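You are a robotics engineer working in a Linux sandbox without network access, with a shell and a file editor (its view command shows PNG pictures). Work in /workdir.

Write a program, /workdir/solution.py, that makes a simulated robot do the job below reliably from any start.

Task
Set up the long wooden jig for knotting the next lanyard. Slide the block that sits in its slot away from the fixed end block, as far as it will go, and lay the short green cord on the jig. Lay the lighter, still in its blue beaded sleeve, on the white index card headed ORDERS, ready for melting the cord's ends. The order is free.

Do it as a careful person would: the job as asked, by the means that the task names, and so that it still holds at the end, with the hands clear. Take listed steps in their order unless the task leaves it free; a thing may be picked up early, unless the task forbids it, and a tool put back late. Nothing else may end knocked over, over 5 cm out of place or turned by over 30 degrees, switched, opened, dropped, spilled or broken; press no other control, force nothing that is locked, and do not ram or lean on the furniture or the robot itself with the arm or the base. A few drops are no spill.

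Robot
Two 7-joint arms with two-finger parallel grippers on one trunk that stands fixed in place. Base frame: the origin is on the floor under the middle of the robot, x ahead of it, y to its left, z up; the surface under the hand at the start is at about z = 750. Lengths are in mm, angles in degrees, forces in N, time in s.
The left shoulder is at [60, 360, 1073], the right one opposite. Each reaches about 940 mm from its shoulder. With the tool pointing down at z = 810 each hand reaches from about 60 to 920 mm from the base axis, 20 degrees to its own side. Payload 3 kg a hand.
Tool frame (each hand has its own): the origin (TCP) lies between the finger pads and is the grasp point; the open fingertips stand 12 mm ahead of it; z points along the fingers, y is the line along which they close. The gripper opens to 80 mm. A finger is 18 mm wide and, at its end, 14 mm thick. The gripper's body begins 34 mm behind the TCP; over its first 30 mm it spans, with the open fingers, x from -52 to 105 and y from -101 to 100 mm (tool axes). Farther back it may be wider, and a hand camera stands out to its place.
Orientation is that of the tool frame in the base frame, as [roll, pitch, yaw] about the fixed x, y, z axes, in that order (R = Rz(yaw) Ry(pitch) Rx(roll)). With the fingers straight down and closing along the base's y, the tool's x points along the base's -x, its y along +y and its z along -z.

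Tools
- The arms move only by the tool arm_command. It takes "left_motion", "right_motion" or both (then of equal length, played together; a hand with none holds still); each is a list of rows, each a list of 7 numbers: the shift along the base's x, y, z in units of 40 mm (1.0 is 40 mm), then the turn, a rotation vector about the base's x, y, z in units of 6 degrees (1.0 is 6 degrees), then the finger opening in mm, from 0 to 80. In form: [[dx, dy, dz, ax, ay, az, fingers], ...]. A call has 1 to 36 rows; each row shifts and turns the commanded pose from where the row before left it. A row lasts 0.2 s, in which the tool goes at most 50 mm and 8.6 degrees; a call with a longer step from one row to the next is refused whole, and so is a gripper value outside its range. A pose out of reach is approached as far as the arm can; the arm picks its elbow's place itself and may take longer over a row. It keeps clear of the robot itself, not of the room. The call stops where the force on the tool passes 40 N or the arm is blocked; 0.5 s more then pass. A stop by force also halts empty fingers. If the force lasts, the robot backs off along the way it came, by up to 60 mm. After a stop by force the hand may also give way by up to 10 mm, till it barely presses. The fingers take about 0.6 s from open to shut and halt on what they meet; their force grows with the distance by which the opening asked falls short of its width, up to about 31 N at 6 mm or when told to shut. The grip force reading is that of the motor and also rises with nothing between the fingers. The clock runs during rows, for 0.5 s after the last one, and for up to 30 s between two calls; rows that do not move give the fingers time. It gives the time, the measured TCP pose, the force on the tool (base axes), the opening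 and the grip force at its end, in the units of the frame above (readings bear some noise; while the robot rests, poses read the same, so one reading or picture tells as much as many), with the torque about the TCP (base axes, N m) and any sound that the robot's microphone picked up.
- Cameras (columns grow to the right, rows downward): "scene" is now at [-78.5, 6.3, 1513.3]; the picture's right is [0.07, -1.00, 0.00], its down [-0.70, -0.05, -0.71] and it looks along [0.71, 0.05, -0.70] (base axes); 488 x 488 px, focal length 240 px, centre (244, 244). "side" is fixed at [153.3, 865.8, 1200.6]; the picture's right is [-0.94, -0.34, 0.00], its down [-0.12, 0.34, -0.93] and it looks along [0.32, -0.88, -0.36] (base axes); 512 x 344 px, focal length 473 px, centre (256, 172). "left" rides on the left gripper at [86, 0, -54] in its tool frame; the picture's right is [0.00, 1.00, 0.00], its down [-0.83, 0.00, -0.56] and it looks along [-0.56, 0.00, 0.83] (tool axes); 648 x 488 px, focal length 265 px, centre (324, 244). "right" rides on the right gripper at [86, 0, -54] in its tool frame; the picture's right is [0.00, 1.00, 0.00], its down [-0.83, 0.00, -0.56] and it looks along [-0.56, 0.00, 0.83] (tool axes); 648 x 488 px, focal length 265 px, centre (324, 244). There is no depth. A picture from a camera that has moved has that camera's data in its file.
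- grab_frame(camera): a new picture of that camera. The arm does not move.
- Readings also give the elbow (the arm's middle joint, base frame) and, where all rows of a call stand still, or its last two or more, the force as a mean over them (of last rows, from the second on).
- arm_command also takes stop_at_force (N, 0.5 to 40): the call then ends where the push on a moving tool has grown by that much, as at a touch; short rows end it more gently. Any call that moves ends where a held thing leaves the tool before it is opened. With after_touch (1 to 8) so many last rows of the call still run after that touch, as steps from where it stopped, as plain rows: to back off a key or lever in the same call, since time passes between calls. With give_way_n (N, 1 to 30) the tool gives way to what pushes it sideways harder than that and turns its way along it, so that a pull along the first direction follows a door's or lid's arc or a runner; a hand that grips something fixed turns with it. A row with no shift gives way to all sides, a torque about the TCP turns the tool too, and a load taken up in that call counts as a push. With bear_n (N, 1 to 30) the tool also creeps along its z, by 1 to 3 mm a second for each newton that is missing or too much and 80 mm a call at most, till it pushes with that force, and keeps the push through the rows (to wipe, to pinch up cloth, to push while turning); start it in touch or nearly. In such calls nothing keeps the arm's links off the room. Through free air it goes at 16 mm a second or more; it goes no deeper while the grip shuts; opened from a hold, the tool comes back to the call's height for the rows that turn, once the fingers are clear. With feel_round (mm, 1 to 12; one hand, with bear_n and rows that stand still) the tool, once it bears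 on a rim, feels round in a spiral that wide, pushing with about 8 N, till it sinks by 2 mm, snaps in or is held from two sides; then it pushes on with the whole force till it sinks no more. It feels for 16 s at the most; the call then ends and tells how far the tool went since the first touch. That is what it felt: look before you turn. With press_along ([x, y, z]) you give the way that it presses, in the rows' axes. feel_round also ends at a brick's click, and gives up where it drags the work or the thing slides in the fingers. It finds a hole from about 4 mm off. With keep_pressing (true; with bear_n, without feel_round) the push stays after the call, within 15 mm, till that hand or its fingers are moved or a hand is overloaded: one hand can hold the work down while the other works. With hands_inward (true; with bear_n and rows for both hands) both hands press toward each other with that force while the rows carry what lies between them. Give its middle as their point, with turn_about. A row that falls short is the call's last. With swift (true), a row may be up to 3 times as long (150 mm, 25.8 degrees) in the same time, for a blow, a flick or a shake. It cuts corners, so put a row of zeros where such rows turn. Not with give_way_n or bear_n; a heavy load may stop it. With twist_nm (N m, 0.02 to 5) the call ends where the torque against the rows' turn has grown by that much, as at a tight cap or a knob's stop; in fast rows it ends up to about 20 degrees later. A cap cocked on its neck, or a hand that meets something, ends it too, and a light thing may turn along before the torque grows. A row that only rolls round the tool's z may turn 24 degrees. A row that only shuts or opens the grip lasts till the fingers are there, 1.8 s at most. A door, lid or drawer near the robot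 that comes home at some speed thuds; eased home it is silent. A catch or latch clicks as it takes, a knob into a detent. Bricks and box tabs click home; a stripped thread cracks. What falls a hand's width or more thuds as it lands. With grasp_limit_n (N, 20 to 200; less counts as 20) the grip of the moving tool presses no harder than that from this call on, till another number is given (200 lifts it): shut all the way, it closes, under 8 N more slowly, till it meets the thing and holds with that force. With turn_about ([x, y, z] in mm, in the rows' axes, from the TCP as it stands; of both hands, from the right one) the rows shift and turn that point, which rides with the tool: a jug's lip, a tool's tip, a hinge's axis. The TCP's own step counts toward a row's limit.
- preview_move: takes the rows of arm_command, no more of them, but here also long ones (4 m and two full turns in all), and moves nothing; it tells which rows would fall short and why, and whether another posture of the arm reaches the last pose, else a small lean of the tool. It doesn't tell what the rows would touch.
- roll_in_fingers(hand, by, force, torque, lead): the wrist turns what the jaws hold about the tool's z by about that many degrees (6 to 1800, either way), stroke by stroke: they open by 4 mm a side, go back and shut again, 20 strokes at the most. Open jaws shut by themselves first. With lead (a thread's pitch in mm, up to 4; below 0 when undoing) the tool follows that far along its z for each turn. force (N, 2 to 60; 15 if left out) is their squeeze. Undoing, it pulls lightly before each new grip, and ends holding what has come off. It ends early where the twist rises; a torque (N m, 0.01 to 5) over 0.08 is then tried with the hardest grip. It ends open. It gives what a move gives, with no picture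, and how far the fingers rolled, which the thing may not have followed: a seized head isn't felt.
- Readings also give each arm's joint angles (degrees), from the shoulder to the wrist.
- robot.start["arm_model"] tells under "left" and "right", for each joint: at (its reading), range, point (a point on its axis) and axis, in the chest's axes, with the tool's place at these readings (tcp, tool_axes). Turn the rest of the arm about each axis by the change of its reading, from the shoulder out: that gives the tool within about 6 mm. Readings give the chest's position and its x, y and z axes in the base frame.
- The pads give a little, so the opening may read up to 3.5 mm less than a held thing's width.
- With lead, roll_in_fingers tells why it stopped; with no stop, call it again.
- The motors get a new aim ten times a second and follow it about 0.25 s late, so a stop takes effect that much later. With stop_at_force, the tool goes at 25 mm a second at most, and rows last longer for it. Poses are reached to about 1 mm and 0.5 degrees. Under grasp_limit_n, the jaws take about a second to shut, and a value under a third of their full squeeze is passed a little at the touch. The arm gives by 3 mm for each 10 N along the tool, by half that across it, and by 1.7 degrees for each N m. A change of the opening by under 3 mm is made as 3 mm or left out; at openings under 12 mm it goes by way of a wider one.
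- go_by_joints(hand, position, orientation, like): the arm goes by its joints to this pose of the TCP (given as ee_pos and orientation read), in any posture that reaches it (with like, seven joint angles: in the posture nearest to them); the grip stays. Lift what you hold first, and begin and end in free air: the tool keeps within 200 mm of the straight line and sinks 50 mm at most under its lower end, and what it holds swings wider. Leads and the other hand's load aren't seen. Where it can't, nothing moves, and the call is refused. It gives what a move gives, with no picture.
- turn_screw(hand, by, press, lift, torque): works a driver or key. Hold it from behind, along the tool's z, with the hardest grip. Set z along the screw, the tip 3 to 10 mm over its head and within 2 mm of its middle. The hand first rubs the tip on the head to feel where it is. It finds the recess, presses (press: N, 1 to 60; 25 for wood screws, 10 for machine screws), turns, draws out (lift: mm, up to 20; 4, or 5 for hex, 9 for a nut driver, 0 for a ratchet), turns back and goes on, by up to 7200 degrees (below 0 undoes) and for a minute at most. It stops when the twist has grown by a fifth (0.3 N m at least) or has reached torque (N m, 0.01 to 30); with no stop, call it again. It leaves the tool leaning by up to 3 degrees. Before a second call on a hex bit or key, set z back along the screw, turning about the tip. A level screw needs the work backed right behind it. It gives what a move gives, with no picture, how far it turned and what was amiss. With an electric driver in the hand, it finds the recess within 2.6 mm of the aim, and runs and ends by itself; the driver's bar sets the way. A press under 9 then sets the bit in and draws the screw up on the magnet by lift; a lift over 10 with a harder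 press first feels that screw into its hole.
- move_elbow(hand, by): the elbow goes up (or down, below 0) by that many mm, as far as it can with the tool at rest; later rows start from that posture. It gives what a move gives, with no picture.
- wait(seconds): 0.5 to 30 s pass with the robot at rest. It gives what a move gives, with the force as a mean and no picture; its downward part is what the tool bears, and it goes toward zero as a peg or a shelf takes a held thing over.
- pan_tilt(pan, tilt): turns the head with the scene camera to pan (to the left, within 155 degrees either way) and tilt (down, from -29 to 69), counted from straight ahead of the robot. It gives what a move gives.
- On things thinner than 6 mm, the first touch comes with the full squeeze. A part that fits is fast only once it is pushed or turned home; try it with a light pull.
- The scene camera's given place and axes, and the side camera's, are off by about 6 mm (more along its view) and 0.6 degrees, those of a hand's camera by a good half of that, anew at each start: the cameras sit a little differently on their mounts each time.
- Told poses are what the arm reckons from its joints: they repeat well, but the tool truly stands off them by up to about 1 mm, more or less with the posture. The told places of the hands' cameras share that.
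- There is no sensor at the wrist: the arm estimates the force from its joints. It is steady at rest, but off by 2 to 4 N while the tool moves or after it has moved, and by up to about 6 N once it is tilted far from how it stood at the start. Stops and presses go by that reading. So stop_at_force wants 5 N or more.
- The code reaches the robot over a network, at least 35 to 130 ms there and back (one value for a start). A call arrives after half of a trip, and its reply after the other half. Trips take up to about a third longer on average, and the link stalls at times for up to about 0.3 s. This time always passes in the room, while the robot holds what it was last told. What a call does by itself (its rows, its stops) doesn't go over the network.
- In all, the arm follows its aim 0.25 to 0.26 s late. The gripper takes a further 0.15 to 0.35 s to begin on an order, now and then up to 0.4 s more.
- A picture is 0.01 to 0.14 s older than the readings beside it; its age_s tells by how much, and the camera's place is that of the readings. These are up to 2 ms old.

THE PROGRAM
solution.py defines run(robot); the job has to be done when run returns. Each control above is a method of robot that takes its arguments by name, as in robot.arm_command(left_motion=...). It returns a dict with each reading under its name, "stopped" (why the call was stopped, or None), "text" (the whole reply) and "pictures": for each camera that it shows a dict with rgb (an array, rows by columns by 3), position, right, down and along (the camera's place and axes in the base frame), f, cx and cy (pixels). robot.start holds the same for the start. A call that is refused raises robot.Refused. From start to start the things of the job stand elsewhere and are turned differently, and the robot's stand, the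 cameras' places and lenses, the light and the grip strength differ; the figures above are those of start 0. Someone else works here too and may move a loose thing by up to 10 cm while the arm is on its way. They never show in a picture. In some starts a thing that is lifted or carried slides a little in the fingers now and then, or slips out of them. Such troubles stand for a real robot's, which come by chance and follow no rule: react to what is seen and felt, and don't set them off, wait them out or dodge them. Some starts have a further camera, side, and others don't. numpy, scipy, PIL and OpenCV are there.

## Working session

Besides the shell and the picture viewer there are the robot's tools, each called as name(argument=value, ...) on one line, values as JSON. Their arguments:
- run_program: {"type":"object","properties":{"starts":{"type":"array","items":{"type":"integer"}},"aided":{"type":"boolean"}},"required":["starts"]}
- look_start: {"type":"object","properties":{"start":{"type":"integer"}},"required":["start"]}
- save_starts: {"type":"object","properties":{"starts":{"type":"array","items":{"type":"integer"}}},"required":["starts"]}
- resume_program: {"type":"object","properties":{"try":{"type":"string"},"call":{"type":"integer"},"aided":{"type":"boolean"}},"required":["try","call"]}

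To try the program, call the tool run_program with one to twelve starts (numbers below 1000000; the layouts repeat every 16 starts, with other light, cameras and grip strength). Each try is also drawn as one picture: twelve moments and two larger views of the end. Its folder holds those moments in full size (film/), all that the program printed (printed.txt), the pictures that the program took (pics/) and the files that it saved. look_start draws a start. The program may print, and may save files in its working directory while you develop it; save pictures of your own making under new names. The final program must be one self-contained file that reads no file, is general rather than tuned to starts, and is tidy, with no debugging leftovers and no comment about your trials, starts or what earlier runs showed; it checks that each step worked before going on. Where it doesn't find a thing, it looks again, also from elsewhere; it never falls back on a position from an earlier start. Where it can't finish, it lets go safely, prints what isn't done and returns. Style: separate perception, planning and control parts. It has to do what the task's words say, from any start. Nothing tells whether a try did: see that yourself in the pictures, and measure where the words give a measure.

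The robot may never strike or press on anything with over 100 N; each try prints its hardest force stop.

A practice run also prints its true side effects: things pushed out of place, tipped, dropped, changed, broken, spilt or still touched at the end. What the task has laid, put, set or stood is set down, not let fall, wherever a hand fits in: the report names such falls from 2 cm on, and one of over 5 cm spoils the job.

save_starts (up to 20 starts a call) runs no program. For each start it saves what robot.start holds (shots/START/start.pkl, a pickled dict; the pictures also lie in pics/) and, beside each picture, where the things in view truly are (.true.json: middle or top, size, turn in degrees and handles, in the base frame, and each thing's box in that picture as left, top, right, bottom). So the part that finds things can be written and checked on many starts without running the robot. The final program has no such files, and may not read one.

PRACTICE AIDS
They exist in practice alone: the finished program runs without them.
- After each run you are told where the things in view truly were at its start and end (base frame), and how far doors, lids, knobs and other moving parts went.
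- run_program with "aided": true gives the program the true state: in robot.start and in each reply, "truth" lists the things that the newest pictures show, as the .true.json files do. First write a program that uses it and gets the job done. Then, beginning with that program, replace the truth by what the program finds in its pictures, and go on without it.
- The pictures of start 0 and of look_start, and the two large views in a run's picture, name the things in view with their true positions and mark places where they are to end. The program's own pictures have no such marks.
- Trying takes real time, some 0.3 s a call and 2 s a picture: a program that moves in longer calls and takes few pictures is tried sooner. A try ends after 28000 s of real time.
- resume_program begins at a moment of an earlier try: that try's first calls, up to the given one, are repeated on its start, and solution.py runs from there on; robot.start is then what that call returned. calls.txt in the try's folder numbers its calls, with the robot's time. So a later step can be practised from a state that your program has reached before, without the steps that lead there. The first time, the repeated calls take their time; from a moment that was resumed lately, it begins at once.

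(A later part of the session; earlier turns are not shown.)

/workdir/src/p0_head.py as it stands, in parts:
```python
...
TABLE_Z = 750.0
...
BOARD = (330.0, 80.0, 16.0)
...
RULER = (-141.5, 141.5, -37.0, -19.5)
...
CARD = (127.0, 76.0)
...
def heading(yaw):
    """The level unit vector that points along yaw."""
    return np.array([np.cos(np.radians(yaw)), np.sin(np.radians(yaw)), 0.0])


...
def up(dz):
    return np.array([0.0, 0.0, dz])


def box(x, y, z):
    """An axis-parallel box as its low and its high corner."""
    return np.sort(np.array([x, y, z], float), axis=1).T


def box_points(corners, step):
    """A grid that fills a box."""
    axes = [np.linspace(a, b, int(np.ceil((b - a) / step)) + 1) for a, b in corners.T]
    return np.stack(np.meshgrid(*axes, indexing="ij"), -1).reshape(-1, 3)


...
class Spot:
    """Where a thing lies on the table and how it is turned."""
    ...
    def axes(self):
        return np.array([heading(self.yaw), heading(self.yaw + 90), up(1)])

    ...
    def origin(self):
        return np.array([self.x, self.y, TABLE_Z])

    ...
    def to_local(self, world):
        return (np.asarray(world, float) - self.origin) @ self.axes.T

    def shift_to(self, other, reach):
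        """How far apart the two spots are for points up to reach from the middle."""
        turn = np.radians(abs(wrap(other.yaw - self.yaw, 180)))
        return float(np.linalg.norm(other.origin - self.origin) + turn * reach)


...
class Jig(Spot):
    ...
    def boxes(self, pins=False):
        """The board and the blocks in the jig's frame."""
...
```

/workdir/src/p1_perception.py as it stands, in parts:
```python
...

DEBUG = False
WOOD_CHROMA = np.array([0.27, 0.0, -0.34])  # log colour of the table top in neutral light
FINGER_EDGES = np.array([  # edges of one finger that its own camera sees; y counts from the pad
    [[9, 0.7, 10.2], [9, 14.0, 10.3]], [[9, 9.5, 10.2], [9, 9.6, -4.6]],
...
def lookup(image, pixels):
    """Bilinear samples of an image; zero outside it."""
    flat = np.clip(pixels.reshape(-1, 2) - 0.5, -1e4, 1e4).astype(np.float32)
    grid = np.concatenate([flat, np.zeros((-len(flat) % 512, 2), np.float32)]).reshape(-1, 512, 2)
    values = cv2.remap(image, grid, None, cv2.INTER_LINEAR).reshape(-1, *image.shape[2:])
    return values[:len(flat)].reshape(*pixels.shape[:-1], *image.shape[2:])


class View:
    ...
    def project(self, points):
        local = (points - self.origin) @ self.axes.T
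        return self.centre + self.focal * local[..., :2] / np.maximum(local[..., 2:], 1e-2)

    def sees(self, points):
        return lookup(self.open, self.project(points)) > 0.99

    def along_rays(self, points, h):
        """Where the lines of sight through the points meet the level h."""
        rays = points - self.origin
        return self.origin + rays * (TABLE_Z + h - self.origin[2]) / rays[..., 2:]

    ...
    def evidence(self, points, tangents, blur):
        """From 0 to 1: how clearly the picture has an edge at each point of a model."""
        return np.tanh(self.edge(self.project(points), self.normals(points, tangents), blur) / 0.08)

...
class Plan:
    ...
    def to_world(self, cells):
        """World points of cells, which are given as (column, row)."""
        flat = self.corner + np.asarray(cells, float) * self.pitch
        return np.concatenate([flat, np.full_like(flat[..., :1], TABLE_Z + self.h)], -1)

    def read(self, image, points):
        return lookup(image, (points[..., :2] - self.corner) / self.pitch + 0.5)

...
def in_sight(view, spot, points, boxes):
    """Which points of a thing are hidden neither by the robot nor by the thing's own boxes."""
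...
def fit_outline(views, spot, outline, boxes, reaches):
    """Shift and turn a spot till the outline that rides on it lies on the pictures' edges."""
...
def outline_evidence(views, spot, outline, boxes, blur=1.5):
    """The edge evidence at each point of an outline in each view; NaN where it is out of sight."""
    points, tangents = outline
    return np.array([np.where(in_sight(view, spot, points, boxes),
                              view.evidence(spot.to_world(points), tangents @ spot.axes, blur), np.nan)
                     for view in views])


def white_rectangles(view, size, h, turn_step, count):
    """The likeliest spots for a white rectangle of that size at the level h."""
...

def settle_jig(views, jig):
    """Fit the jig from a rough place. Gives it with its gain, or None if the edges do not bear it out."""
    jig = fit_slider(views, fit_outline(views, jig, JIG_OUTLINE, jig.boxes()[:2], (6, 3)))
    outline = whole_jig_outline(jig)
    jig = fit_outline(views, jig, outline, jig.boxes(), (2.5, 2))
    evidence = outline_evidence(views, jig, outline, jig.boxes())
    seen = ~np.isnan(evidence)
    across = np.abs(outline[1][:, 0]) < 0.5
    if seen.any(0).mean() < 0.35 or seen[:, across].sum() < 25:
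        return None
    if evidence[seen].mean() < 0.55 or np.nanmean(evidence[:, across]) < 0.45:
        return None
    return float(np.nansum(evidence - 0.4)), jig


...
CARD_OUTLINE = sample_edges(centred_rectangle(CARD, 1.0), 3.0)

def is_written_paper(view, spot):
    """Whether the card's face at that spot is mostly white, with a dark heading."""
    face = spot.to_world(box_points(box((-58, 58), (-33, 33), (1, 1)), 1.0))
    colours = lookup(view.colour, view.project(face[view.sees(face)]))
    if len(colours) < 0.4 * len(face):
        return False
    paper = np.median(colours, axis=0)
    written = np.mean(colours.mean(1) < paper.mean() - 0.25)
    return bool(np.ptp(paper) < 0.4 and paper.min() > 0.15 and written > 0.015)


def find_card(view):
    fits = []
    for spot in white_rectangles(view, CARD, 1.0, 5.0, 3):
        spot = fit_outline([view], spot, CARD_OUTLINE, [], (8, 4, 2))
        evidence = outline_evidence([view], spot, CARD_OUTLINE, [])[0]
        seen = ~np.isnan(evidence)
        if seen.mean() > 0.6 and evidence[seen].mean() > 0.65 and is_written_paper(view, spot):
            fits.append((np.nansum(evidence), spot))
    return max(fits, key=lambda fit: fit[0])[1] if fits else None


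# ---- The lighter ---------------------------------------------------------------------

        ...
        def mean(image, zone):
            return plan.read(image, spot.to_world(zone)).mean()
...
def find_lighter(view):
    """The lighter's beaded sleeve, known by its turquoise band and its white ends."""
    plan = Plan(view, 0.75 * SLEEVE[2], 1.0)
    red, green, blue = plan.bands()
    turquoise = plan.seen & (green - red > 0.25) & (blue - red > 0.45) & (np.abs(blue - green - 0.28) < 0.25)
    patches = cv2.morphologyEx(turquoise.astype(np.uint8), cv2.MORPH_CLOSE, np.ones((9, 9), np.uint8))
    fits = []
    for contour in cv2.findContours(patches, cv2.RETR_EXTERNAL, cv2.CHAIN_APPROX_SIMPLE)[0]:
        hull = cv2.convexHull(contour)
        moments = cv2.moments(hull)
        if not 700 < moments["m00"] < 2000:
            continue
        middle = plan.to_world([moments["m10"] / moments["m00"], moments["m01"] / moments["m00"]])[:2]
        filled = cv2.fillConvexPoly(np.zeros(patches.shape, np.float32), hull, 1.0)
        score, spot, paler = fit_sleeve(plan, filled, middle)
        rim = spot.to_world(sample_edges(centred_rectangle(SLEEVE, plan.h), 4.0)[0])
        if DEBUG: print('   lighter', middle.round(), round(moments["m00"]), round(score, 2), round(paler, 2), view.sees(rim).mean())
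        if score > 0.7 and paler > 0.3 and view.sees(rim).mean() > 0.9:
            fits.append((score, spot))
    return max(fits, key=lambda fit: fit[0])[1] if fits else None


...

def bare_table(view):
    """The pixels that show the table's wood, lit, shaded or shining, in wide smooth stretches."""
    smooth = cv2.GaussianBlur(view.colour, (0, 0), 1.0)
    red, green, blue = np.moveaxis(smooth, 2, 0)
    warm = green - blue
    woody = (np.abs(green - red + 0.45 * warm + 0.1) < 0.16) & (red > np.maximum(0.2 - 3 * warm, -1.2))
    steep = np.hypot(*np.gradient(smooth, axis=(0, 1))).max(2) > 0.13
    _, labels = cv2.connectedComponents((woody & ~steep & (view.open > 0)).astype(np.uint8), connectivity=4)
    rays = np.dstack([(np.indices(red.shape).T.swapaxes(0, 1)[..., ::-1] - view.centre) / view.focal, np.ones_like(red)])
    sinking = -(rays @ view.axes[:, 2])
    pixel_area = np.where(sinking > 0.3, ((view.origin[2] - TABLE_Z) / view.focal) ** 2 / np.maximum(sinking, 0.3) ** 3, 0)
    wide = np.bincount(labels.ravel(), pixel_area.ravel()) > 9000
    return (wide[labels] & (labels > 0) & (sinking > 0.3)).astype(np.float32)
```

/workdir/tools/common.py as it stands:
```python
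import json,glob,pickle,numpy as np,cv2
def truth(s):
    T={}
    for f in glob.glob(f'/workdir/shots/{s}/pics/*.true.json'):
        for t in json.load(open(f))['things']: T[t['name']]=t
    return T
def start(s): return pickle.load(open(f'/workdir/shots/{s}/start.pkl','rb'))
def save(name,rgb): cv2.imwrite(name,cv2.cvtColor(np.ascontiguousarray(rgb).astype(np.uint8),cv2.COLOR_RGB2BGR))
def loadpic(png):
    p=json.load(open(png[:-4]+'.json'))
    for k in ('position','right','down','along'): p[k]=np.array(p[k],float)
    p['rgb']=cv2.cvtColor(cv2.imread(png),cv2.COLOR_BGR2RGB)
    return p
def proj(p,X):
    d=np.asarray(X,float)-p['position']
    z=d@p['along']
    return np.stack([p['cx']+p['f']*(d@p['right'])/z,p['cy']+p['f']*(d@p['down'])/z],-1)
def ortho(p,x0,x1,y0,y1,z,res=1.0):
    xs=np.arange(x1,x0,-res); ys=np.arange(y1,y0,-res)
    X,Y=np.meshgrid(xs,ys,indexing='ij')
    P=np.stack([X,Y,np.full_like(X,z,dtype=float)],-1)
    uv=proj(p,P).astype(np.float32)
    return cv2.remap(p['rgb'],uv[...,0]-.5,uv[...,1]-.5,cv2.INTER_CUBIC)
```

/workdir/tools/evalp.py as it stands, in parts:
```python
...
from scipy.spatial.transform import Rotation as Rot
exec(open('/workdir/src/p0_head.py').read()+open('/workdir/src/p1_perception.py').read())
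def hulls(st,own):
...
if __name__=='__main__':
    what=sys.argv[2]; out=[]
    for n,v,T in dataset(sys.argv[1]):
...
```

View /workdir/pics/m.png

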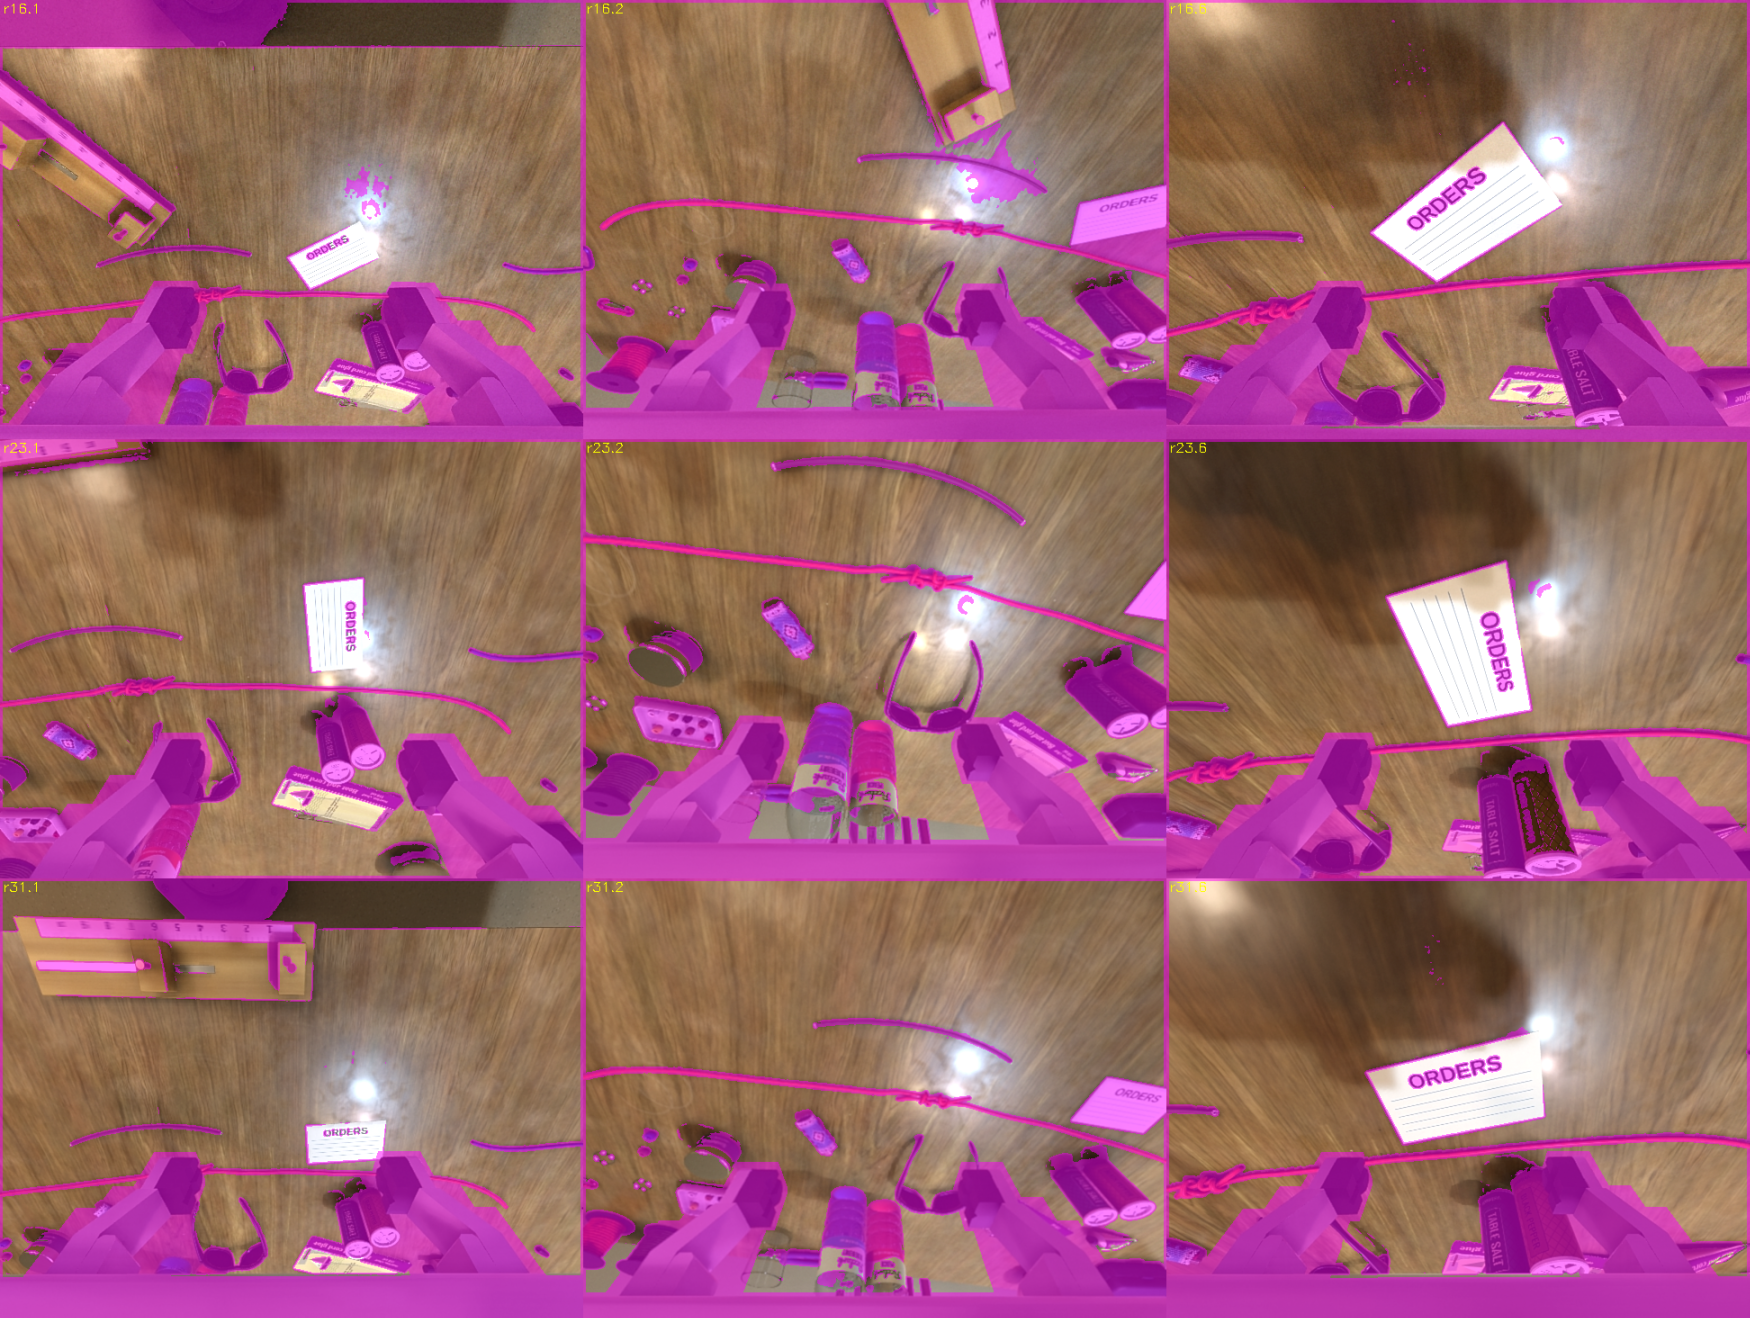

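```bash
cd /workdir; python3 - <<'E'
p='src/p1_perception.py'; s=open(p).read()
i=s.index('def bare_table')
s=s[:i]+'''def bare_table(view):
    """The pixels that show the table's wood, lit, shaded or shining, in wide smooth stretches."""
    smooth = cv2.GaussianBlur(view.colour, (0, 0), 1.0)
    red, green, blue = np.moveaxis(smooth, 2, 0)
    warm = green - blue
    woody = (np.abs(green - red + 0.45 * warm + 0.1) < 0.16) & (red > np.clip(0.2 - 3 * warm, -1.1, 0.3))
    even = np.hypot(*np.gradient(smooth, axis=(0, 1))).max(2) < 0.12
    rows, columns = np.indices(red.shape)
    rays = np.dstack([(np.dstack([columns, rows]) - view.centre) / view.focal, np.ones_like(red)])
    sinking = -rays @ view.axes[:, 2]
    kernel = np.ones((3, 3), np.uint8)
    inner = cv2.erode((woody & even & (view.open > 0) & (sinking > 0.35)).astype(np.uint8), kernel)
    labels = cv2.connectedComponents(inner, connectivity=4)[1]
    pixel_area = ((view.origin[2] - TABLE_Z) / view.focal) ** 2 / np.maximum(sinking, 0.35) ** 3
    wide = np.bincount(labels.ravel(), (pixel_area * inner).ravel()) > 16000
    return cv2.dilate(wide[labels].astype(np.uint8), kernel).astype(np.float32)


class Clutter:
    """How high things may stand on the table: each place is free above where bare wood shows past it."""

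    PITCH = 4.0

    def __init__(self, views):
        self.corner = np.array([100.0, -700.0])
        cells = np.indices((275, 350)).transpose(1, 2, 0)
        self.places = np.dstack([self.corner + cells * self.PITCH, np.full(cells.shape[:2], TABLE_Z)])
        self.height = np.full(cells.shape[:2], UNKNOWN_HEIGHT)
        for view in views:
            self.add(view)

    def add(self, view):
        bare = bare_table(view)
        for h in np.r_[0:40:5, 40:100:10, 100:UNKNOWN_HEIGHT:20]:
            doubtful = self.height > h
            if TABLE_Z + h < view.origin[2] - 40:
                free = lookup(bare, view.project(self.places[doubtful] + up(h))) > 0.9
                self.height[doubtful] = np.where(free, h, self.height[doubtful])

    def flatten(self, spot, size):
        """Take a known thing's footprint out of the map."""
        self.height[(np.abs(spot.to_local(self.places)[..., :2]) < np.array(size[:2]) / 2).all(2)] = 0.0

    def clears(self, points, margin):
        """Whether all the points pass over what stands within margin of them."""
        cells = np.clip(np.round((points[:, :2] - self.corner) / self.PITCH).astype(int), 0, np.array(self.height.shape) - 1)
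        tallest = ndimage.maximum_filter(self.height, 2 * int(round(margin / self.PITCH)) + 1)[tuple(cells.T)]
        return bool(((tallest == 0) | (points[:, 2] - TABLE_Z > tallest)).all())
'''
s=s.replace("DEBUG = False\n","DEBUG = False\nUNKNOWN_HEIGHT = 220.0\n")
s=s.replace('''        if score > 0.7 and paler > 0.3 and view.sees(rim).mean() > 0.9:
            fits.append((score, spot))
''','''        if score > 0.7 and paler > 0.3 and view.sees(rim).mean() > 0.9:
            axis, crown = (spot.to_local(view.along_rays(spot.origin + up(plan.h), h)) for h in (8.0, 14.0))
            fits.append((score, Spot(*spot.to_world([crown[0], axis[1], 0])[:2], spot.yaw)))
''')
s=s.replace('''def settle_jig(views, jig):''','''def face_colours(views, jig, u, v):
    """Samples of a part of the board's face, as far as it is in sight."""
    points = box_points(box(u, v, (BOARD[2], BOARD[2])), 3.0)
    return np.concatenate([lookup(view.colour, view.project(jig.to_world(points[in_sight(view, jig, points, jig.boxes())])))
                           for view in views])


def looks_like_jig(views, jig):
    """Whether the board is of plain wood, with a paler ruler on it."""
    ruler = face_colours(views, jig, (-138, 138), (RULER[2] + 4, RULER[3] - 4))
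    wood = np.r_[face_colours(views, jig, (-120, 160), (-14, 0)), face_colours(views, jig, (-120, 160), (17, 35))]
    if min(len(ruler), len(wood)) < 60:
        return False
    warmth = wood[:, 0] - wood[:, 2]
    paler = np.median(ruler[:, 2]) - np.median(wood[:, 2])
    woody = np.mean((warmth > 0.2) & (wood[:, 0] - wood[:, 1] < 0.5))
    if DEBUG: print('   jig', jig, f'paler {paler:.2f} woody {woody:.2f} red {np.median(wood[:, 0]):.2f}')
    return bool(paler > 0.3 and woody > 0.7 and np.median(wood[:, 0]) > -0.5)


def settle_jig(views, jig):''')
s=s.replace('''    if evidence[seen].mean() < 0.55 or np.nanmean(evidence[:, across]) < 0.45:
        return None
''','''    if DEBUG: print('   jig ev', evidence[seen].mean().round(2), np.nanmean(evidence[:, across]).round(2), seen.any(0).mean().round(2))
    if evidence[seen].mean() < 0.55 or np.nanmean(evidence[:, across]) < 0.45 or not looks_like_jig(views, jig):
        return None
''')
i=s.index('def is_written_paper'); j=s.index('def find_card')
s=s[:i]+'''def is_headed_paper(view, spot):
    """Whether the face at that spot is white, with a dark heading along one long side only."""
    def colours(v):
        points = spot.to_world(box_points(box((-55, 55), v, (1, 1)), 1.0))
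        return lookup(view.colour, view.project(points[view.sees(points)]))

    halves = [colours((12, 33)), colours((-33, -12))]
    if min(map(len, halves)) < 800:
        return False
    paper = np.percentile(np.concatenate(halves), 60, axis=0)
    light = [half.mean(1) for half in halves]
    inked = sorted(np.mean(half < np.percentile(half, 75) - 0.4) for half in light)
    if DEBUG: print('   card', spot, paper.round(2), np.round(inked, 2))
    return bool(np.ptp(paper) < 0.45 and paper.min() > 0.1 and inked[1] > 0.03)


'''+s[j:]
s=s.replace("is_written_paper","is_headed_paper")
open(p,'w').write(s)
E
cd tools; sed -i 's/^    what=sys.argv\[2\]; out=\[\]/    what=sys.argv[2]; DEBUG=len(sys.argv)>3/' evalp.py; python3 evalp.py '.' jc d > /tmp/e.txt; grep -c . /tmp/e.txt; python3 - <<'E'
import re
L=open('/tmp/e.txt').read().split('\n'); buf=[]
for l in L:
    if l.startswith('   '): buf.append(l); continue
    m=re.search(r'jig vis ([\d.]+) (\[.*?\]|-).*card ([\d.]+) (\[.*?\]|-)',l)
    if m:
        jv,j,cv,c=m.groups()
        e=lambda t: max(abs(float(x)) for x in t[1:-1].split())
        badj=(j=='-' and float(jv)>.6) or (j!='-' and e(j)>6); badc=(c=='-' and float(cv)>.9) or (c!='-' and e(c)>7)
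        if badj or badc:
            print(l)
            for b in buf:
                if (badj and 'jig' in b) or (badc and 'card' in b): print(re.sub(r'np.float64\((-?\d+)\.\d+\)',r'\1',b))
    buf=[]
E
```

```text
282
s1r | jig vis 0.16 - | card 0.00 [ 435.4 -516.7] -14.6 0.7s
   card Spot(x=1086, y=-220, yaw=84) [0.4  0.35 0.33] [0.22 0.33]
s5r | jig vis 0.48 - | card 0.00 [ 435.4 -666.1] -58.7 0.7s
   card Spot(x=1074, y=-252, yaw=4) [0.35 0.3  0.27] [0.44 0.57]
s7l | jig vis 0.00 - | card 0.79 [352.8 -27.1] 62.5 0.7s
   card Spot(x=876, y=266, yaw=68) [0.79 0.69 0.46] [0.03 0.12]
   card Spot(x=521, y=295, yaw=6) [0.85 0.83 0.83] [0.   0.19]
   card Spot(x=552, y=298, yaw=6) [0.84 0.82 0.83] [0.05 0.18]
s7r | jig vis 0.00 - | card 0.00 [ 465.  -613.6] 83.9 0.7s
   card Spot(x=989, y=-319, yaw=89) [0.51 0.48 0.46] [0.17 0.22]
s10r | jig vis 0.65 - | card 0.00 - 0.6s
   jig ev 0.14 0.39 0.61
   jig ev 0.28 0.58 0.54
   jig ev 0.26 0.34 0.84
   jig ev 0.31 0.41 0.86
s14l | jig vis 0.63 - | card 1.00 - 0.7s
   jig ev 0.3 0.2 0.85
   jig ev 0.43 0.41 0.86
   jig ev 0.31 0.51 0.61
   jig ev 0.31 0.38 0.78
   card Spot(x=632, y=332, yaw=160) [0.81 0.8  0.83] [0.   0.01]
   card Spot(x=1013, y=456, yaw=67) [0.84 0.75 0.56] [0. 0.]
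s14r | jig vis 0.15 - | card 0.37 [ 435.1 -554.2] -68.9 0.6s
   card Spot(x=1088, y=-220, yaw=88) [0.49 0.45 0.44] [0.07 0.19]
   card Spot(x=1068, y=-220, yaw=91) [0.43 0.39 0.37] [0.25 0.38]
s32l | jig vis 0.75 [ 2.8 -0.5] 0.3 s11.0 | card 1.00 - 0.6s
   card Spot(x=640, y=305, yaw=120) [0.78 0.76 0.77] [0.   0.02]
   card Spot(x=976, y=362, yaw=69) [0.75 0.68 0.51] [0.01 0.03]
s32r | jig vis 0.90 [-0.5 -0.1] 0.3 s12.0 | card 0.00 [-135.2 -333.3] -76.7 0.6s
   card Spot(x=505, y=-25, yaw=44) [0.52 0.38 0.23] [0.03 0.19]
s33r | jig vis 0.13 - | card 0.00 [ 436.7 -519.3] -11.9 0.8s
   card Spot(x=1087, y=-223, yaw=87) [0.38 0.32 0.29] [0.06 0.26]
s34l | jig vis 0.24 - | card 1.00 - 0.7s
   card Spot(x=569, y=341, yaw=43) [0.77 0.72 0.67] [0.   0.03]
   card Spot(x=963, y=403, yaw=67) [0.75 0.68 0.48] [0. 0.]Traceback (most recent call last):
  File "/workdir/tools/evalp.py", line 36, in <module>
    vis=v.sees(tj.to_world(JIG_OUTLINE[0])).mean(); f=find_jig([v])
                                                      ~~~~~~~~^^^^^
  File "<string>", line 496, in find_jig
  File "<string>", line 485, in settle_jig
  File "<string>", line 464, in looks_like_jig
  File "<string>", line 457, in face_colours
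  File "<string>", line 180, in lookup
cv2.error: OpenCV(4.12.0) /io/opencv/modules/imgproc/src/imgwarp.cpp:1703: error: (-215:Assertion failed) !_map1.empty() in function 'remap'
```

```bash
cd /workdir; python3 - <<'E'
p='src/p1_perception.py'; s=open(p).read()
s=s.replace("np.zeros((-len(flat) % 512, 2), np.float32)","np.zeros((512 - len(flat) % 512, 2), np.float32)")
i=s.index('def is_headed_paper'); j=s.index('# ---- The lighter')
s=s[:i]+'''def is_white_card(view, spot):
    """Whether an outline of the card's size lies there, with white inside it all round."""
    evidence = outline_evidence([view], spot, CARD_OUTLINE, [])[0]
    seen = ~np.isnan(evidence)
    if seen.mean() < 0.55:
        return False
    rim = CARD_OUTLINE[0][seen]
    inside, outside = (lookup(view.colour, view.project(spot.to_world(rim * scale)))[:, 2]
                       for scale in ([0.93, 0.88, 1], [1.1, 1.16, 1]))
    if DEBUG: print('   card', spot, f'ev {evidence[seen].mean():.2f} contrast', np.percentile(inside - outside, [25, 50]).round(2))
    return bool(evidence[seen].mean() > 0.65 and np.percentile(inside - outside, 25) > 0.15
                and np.median(inside - outside) > 0.4)


def has_heading(view, spot):
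    """Whether there is bold writing along one long side of the card and none along the other."""
    face = spot.to_world(np.dstack([*np.mgrid[-56:57, -32:33], np.ones((113, 65))]))
    light = cv2.GaussianBlur(lookup(view.colour, view.project(face)).mean(2), (0, 0), 1.2)
    ink = cv2.morphologyEx(light, cv2.MORPH_BLACKHAT, np.ones((21, 21), np.uint8)) * view.sees(face)
    plain, headed = sorted([ink[:, :22].mean(), ink[:, -22:].mean()])
    if DEBUG: print('   card ink', round(plain, 3), round(headed, 3))
    return bool(plain < 0.06 and headed > 2 * plain + 0.02)


def find_card(view, last=None):
    """The card; at its last place it is known again even where something covers its heading."""
    if last:
        spot = fit_outline([view], last, CARD_OUTLINE, [], (8, 4, 2))
        if last.shift_to(spot, CARD[0] / 2) < 15 and is_white_card(view, spot):
            return spot
    for rough in white_rectangles(view, CARD, 1.0, 5.0, 3):
        spot = fit_outline([view], rough, CARD_OUTLINE, [], (8, 4, 2))
        if is_white_card(view, spot) and has_heading(view, spot):
            return spot
    return None


'''+s[j:]
open(p,'w').write(s)
E
cd tools; cat > bad.py <<'E'
import re
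L=open('/tmp/e.txt').read().split('\n'); buf=[]
for l in L:
    if l.startswith('   '): buf.append(l); continue
    m=re.search(r'jig vis ([\d.]+) (\[.*?\]|-).*card ([\d.]+) (\[.*?\]|-)',l)
    if m:
        jv,j,cv,c=m.groups()
        e=lambda t: max(abs(float(x)) for x in t[1:-1].split())
        badj=(j=='-' and float(jv)>.7) or (j!='-' and e(j)>6); badc=(c=='-' and float(cv)>.9) or (c!='-' and e(c)>11)
        if badj or badc:
            print(l)
            for b in buf:
                if (badj and 'jig' in b) or (badc and 'card' in b): print(re.sub(r'np.float64\((-?\d+)\.\d+\)',r'\1',b))
    buf=[]
E
python3 evalp.py '.' jc d > /tmp/e.txt; python3 bad.py; grep 'card ink' /tmp/e.txt | sort -k4 -n | awk '{printf "%s/%s ",$3,$4}'; echo; grep paler /tmp/e.txt | sed 's/.*paler//' | sort -n | head -12
```

```text
s2l | jig vis 0.55 [-1.7  0.8] -0.1 s12.5 | card 1.00 [ -94.5 -371.5] 11.2 0.7s
   card Spot(x=475, y=-28, yaw=55) ev 0.70 contrast [0.4  0.58]
   card ink 0.022 0.069
s8l | jig vis 0.66 [2.5 0.1] 0.5 s13.0 | card 1.00 - 0.6s
   card Spot(x=509, y=-71, yaw=95) ev 0.66 contrast [0.42 0.54]
   card ink 0.025 0.068
   card Spot(x=643, y=316, yaw=68) ev 0.85 contrast [0.27 0.38]
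   card Spot(x=665, y=65, yaw=83) ev 0.56 contrast [-0.    0.11]
s32l | jig vis 0.75 [ 2.8 -0.5] 0.3 s11.0 | card 1.00 - 0.6s
   card Spot(x=640, y=305, yaw=120) ev 0.78 contrast [0.12 0.48]
   card Spot(x=666, y=110, yaw=84) ev 0.53 contrast [0.03 0.14]
   card Spot(x=976, y=362, yaw=69) ev 0.78 contrast [0.28 0.54]
   card ink 0.03 0.068
s40l | jig vis 0.63 [-0.9  2.5] 0.4 s14.0 | card 1.00 - 0.6s
   card Spot(x=507, y=-75, yaw=95) ev 0.69 contrast [0.43 0.61]
   card ink 0.024 0.065
   card Spot(x=972, y=313, yaw=68) ev 0.82 contrast [0.32 0.67]
   card ink 0.048 0.101
   card Spot(x=663, y=62, yaw=83) ev 0.57 contrast [-0.01  0.1 ]
s45r | jig vis 0.63 [-7.2  2.4] -0.0 s22.5 | card 0.09 - 0.6s
   jig ev 0.84 0.69 0.5
   jig Jig(x=395, y=-88, yaw=119, slider_u=22.5) paler 0.80 woody 1.00 red 0.28
   jig ev 0.44 0.23 0.59
   jig ev 0.84 0.69 0.5
   jig Jig(x=395, y=-88, yaw=119, slider_u=22.5) paler 0.80 woody 1.00 red 0.28
   jig ev 0.44 0.23 0.6
r16.4 | jig vis 1.00 [ 0.6 -1. ] 0.5 s9.5 | card 1.00 - 0.5s
   card Spot(x=402, y=-141, yaw=44) ev 0.60 contrast [0.03 0.2 ]
   card Spot(x=392, y=-126, yaw=57) ev 0.31 contrast [0.06 0.27]
   card Spot(x=392, y=-130, yaw=23) ev 0.26 contrast [0.03 0.13]
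r18.4 | jig vis 1.00 [2.9 0.8] 0.2 s8.5 | card 1.00 - 0.5s
   card Spot(x=387, y=-153, yaw=55) ev 0.56 contrast [0.04 0.22]
   card Spot(x=397, y=-157, yaw=70) ev 0.34 contrast [0.06 0.24]
   card Spot(x=393, y=-156, yaw=102) ev 0.22 contrast [0.05 0.18]
r18.5 | jig vis 0.70 [1.8 0. ] 0.3 s12.5 | card 1.00 - 0.6s
   card Spot(x=367, y=-170, yaw=55) ev 0.53 contrast [0.   0.28]
   card Spot(x=620, y=90, yaw=83) ev 0.60 contrast [-0.04  0.14]
   card Spot(x=367, y=-144, yaw=155) ev 0.23 contrast [-0.04  0.3 ]
r18.7 | jig vis 0.00 - | card 1.00 - 0.6s
   card Spot(x=685, y=777, yaw=166) ev 0.27 contrast [0.09 0.2 ]
   card Spot(x=585, y=806, yaw=72) ev 0.44 contrast [-0.06  0.18]
   card Spot(x=659, y=578, yaw=74) ev 0.55 contrast [-0.02  0.08]
r19.7 | jig vis 0.07 - | card 1.00 - 0.6s
   card Spot(x=731, y=876, yaw=169) ev 0.27 contrast [0.11 0.17]
   card Spot(x=361, y=629, yaw=1) ev 0.24 contrast [0.03 0.09]
   card Spot(x=634, y=906, yaw=71) ev 0.43 contrast [-0.1   0.24]
r23.7 | jig vis 0.01 - | card 1.00 - 0.5s
   card Spot(x=634, y=724, yaw=165) ev 0.25 contrast [0.08 0.17]
   card Spot(x=533, y=759, yaw=76) ev 0.43 contrast [-0.02  0.31]
   card Spot(x=625, y=741, yaw=56) ev 0.25 contrast [0.09 0.16]
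r25.4 | jig vis 1.00 [-0.1 -1. ] 0.2 s9.5 | card 1.00 - 0.5s
   card Spot(x=680, y=-15, yaw=105) ev 0.57 contrast [0.09 0.23]
   card Spot(x=585, y=129, yaw=86) ev 0.33 contrast [-0.01  0.06]
   card Spot(x=468, y=-63, yaw=66) ev 0.31 contrast [-0.05  0.04]
r25.5 | jig vis 0.84 [ 0.  -0.5] 0.1 s11.5 | card 1.00 - 0.5s
   card Spot(x=665, y=47, yaw=96) ev 0.42 contrast [0.   0.11]
   card Spot(x=663, y=77, yaw=92) ev 0.59 contrast [0.08 0.16]
   card Spot(x=579, y=3, yaw=79) ev 0.48 contrast [0.04 0.15]
r25.7 | jig vis 0.00 - | card 1.00 - 0.5s
   card Spot(x=635, y=854, yaw=70) ev 0.40 contrast [-0.07  0.18]
   card Spot(x=735, y=827, yaw=166) ev 0.26 contrast [0.06 0.14]
   card Spot(x=727, y=840, yaw=58) ev 0.21 contrast [0.08 0.18]
r30.1 | jig vis 1.00 [ 1.7 -0.1] 0.3 s10.5 | card 1.00 - 0.6s
   card Spot(x=633, y=333, yaw=160) ev 0.83 contrast [0.25 0.35]
   card Spot(x=464, y=-49, yaw=81) ev 0.55 contrast [0.17 0.32]
   card Spot(x=399, y=79, yaw=90) ev 0.56 contrast [0.01 0.24]
r30.4 | jig vis 1.00 [0.7 1.3] 0.0 s9.5 | card 1.00 - 0.5s
   card Spot(x=671, y=43, yaw=96) ev 0.59 contrast [0.09 0.23]
   card Spot(x=458, y=-1, yaw=70) ev 0.30 contrast [-0.15 -0.01]
   card Spot(x=580, y=-51, yaw=16) ev 0.26 contrast [0.04 0.11]
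r31.7 | jig vis 0.00 - | card 1.00 - 0.5s
   card Spot(x=736, y=777, yaw=167) ev 0.28 contrast [0.09 0.15]
   card Spot(x=637, y=806, yaw=70) ev 0.42 contrast [-0.08  0.2 ]
   card Spot(x=730, y=792, yaw=58) ev 0.21 contrast [0.09 0.18]
0.015/0.035 0.019/0.036 0.019/0.039 0.038/0.047 0.036/0.051 0.039/0.055 0.048/0.063 0.024/0.065 0.032/0.067 0.025/0.068 0.03/0.068 0.022/0.069 0.004/0.07 0.01/0.072 0.009/0.073 0.009/0.078 0.013/0.078 0.014/0.079 0.015/0.081 0.037/0.083 0.061/0.083 0.013/0.084 0.012/0.085 0.015/0.086 0.039/0.087 0.012/0.089 0.015/0.092 0.013/0.093 0.017/0.097 0.016/0.098 0.048/0.101 0.008/0.102 0.011/0.103 0.017/0.104 0.023/0.104 0.012/0.105 0.011/0.107 0.015/0.107 0.011/0.114 0.014/0.115 0.056/0.115 0.014/0.116 0.013/0.118 0.018/0.12 0.016/0.121 0.016/0.121 0.017/0.122 0.016/0.123 0.016/0.124 0.022/0.125 0.024/0.127 0.055/0.13 0.107/0.13 0.017/0.132 0.016/0.133 0.017/0.133 0.066/0.135 0.127/0.141 0.023/0.143 0.023/0.143 0.017/0.146 0.015/0.148 0.015/0.155 0.154/0.159 0.114/0.16 0.018/0.164 0.02/0.164 0.014/0.165 0.016/0.165 0.013/0.166 0.018/0.17 0.02/0.175 0.017/0.185 0.015/0.198 0.024/0.199 0.02/0.215 0.018/0.218 0.202/0.225 0.016/0.23 0.028/0.236 0.022/0.243 0.313/0.331 0.351/0.36 
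 -0.56 woody 0.57 red 0.30
 -0.21 woody 0.01 red -0.42
 -0.04 woody 0.15 red 0.18
 0.02 woody 0.74 red 0.19
 0.43 woody 1.00 red 0.50
 0.43 woody 1.00 red 0.50
 0.45 woody 1.00 red 0.45
 0.45 woody 1.00 red 0.45
 0.51 woody 0.11 red -0.59
 0.55 woody 1.00 red 0.44
 0.55 woody 1.00 red 0.44
 0.55 woody 1.00 red 0.51
```

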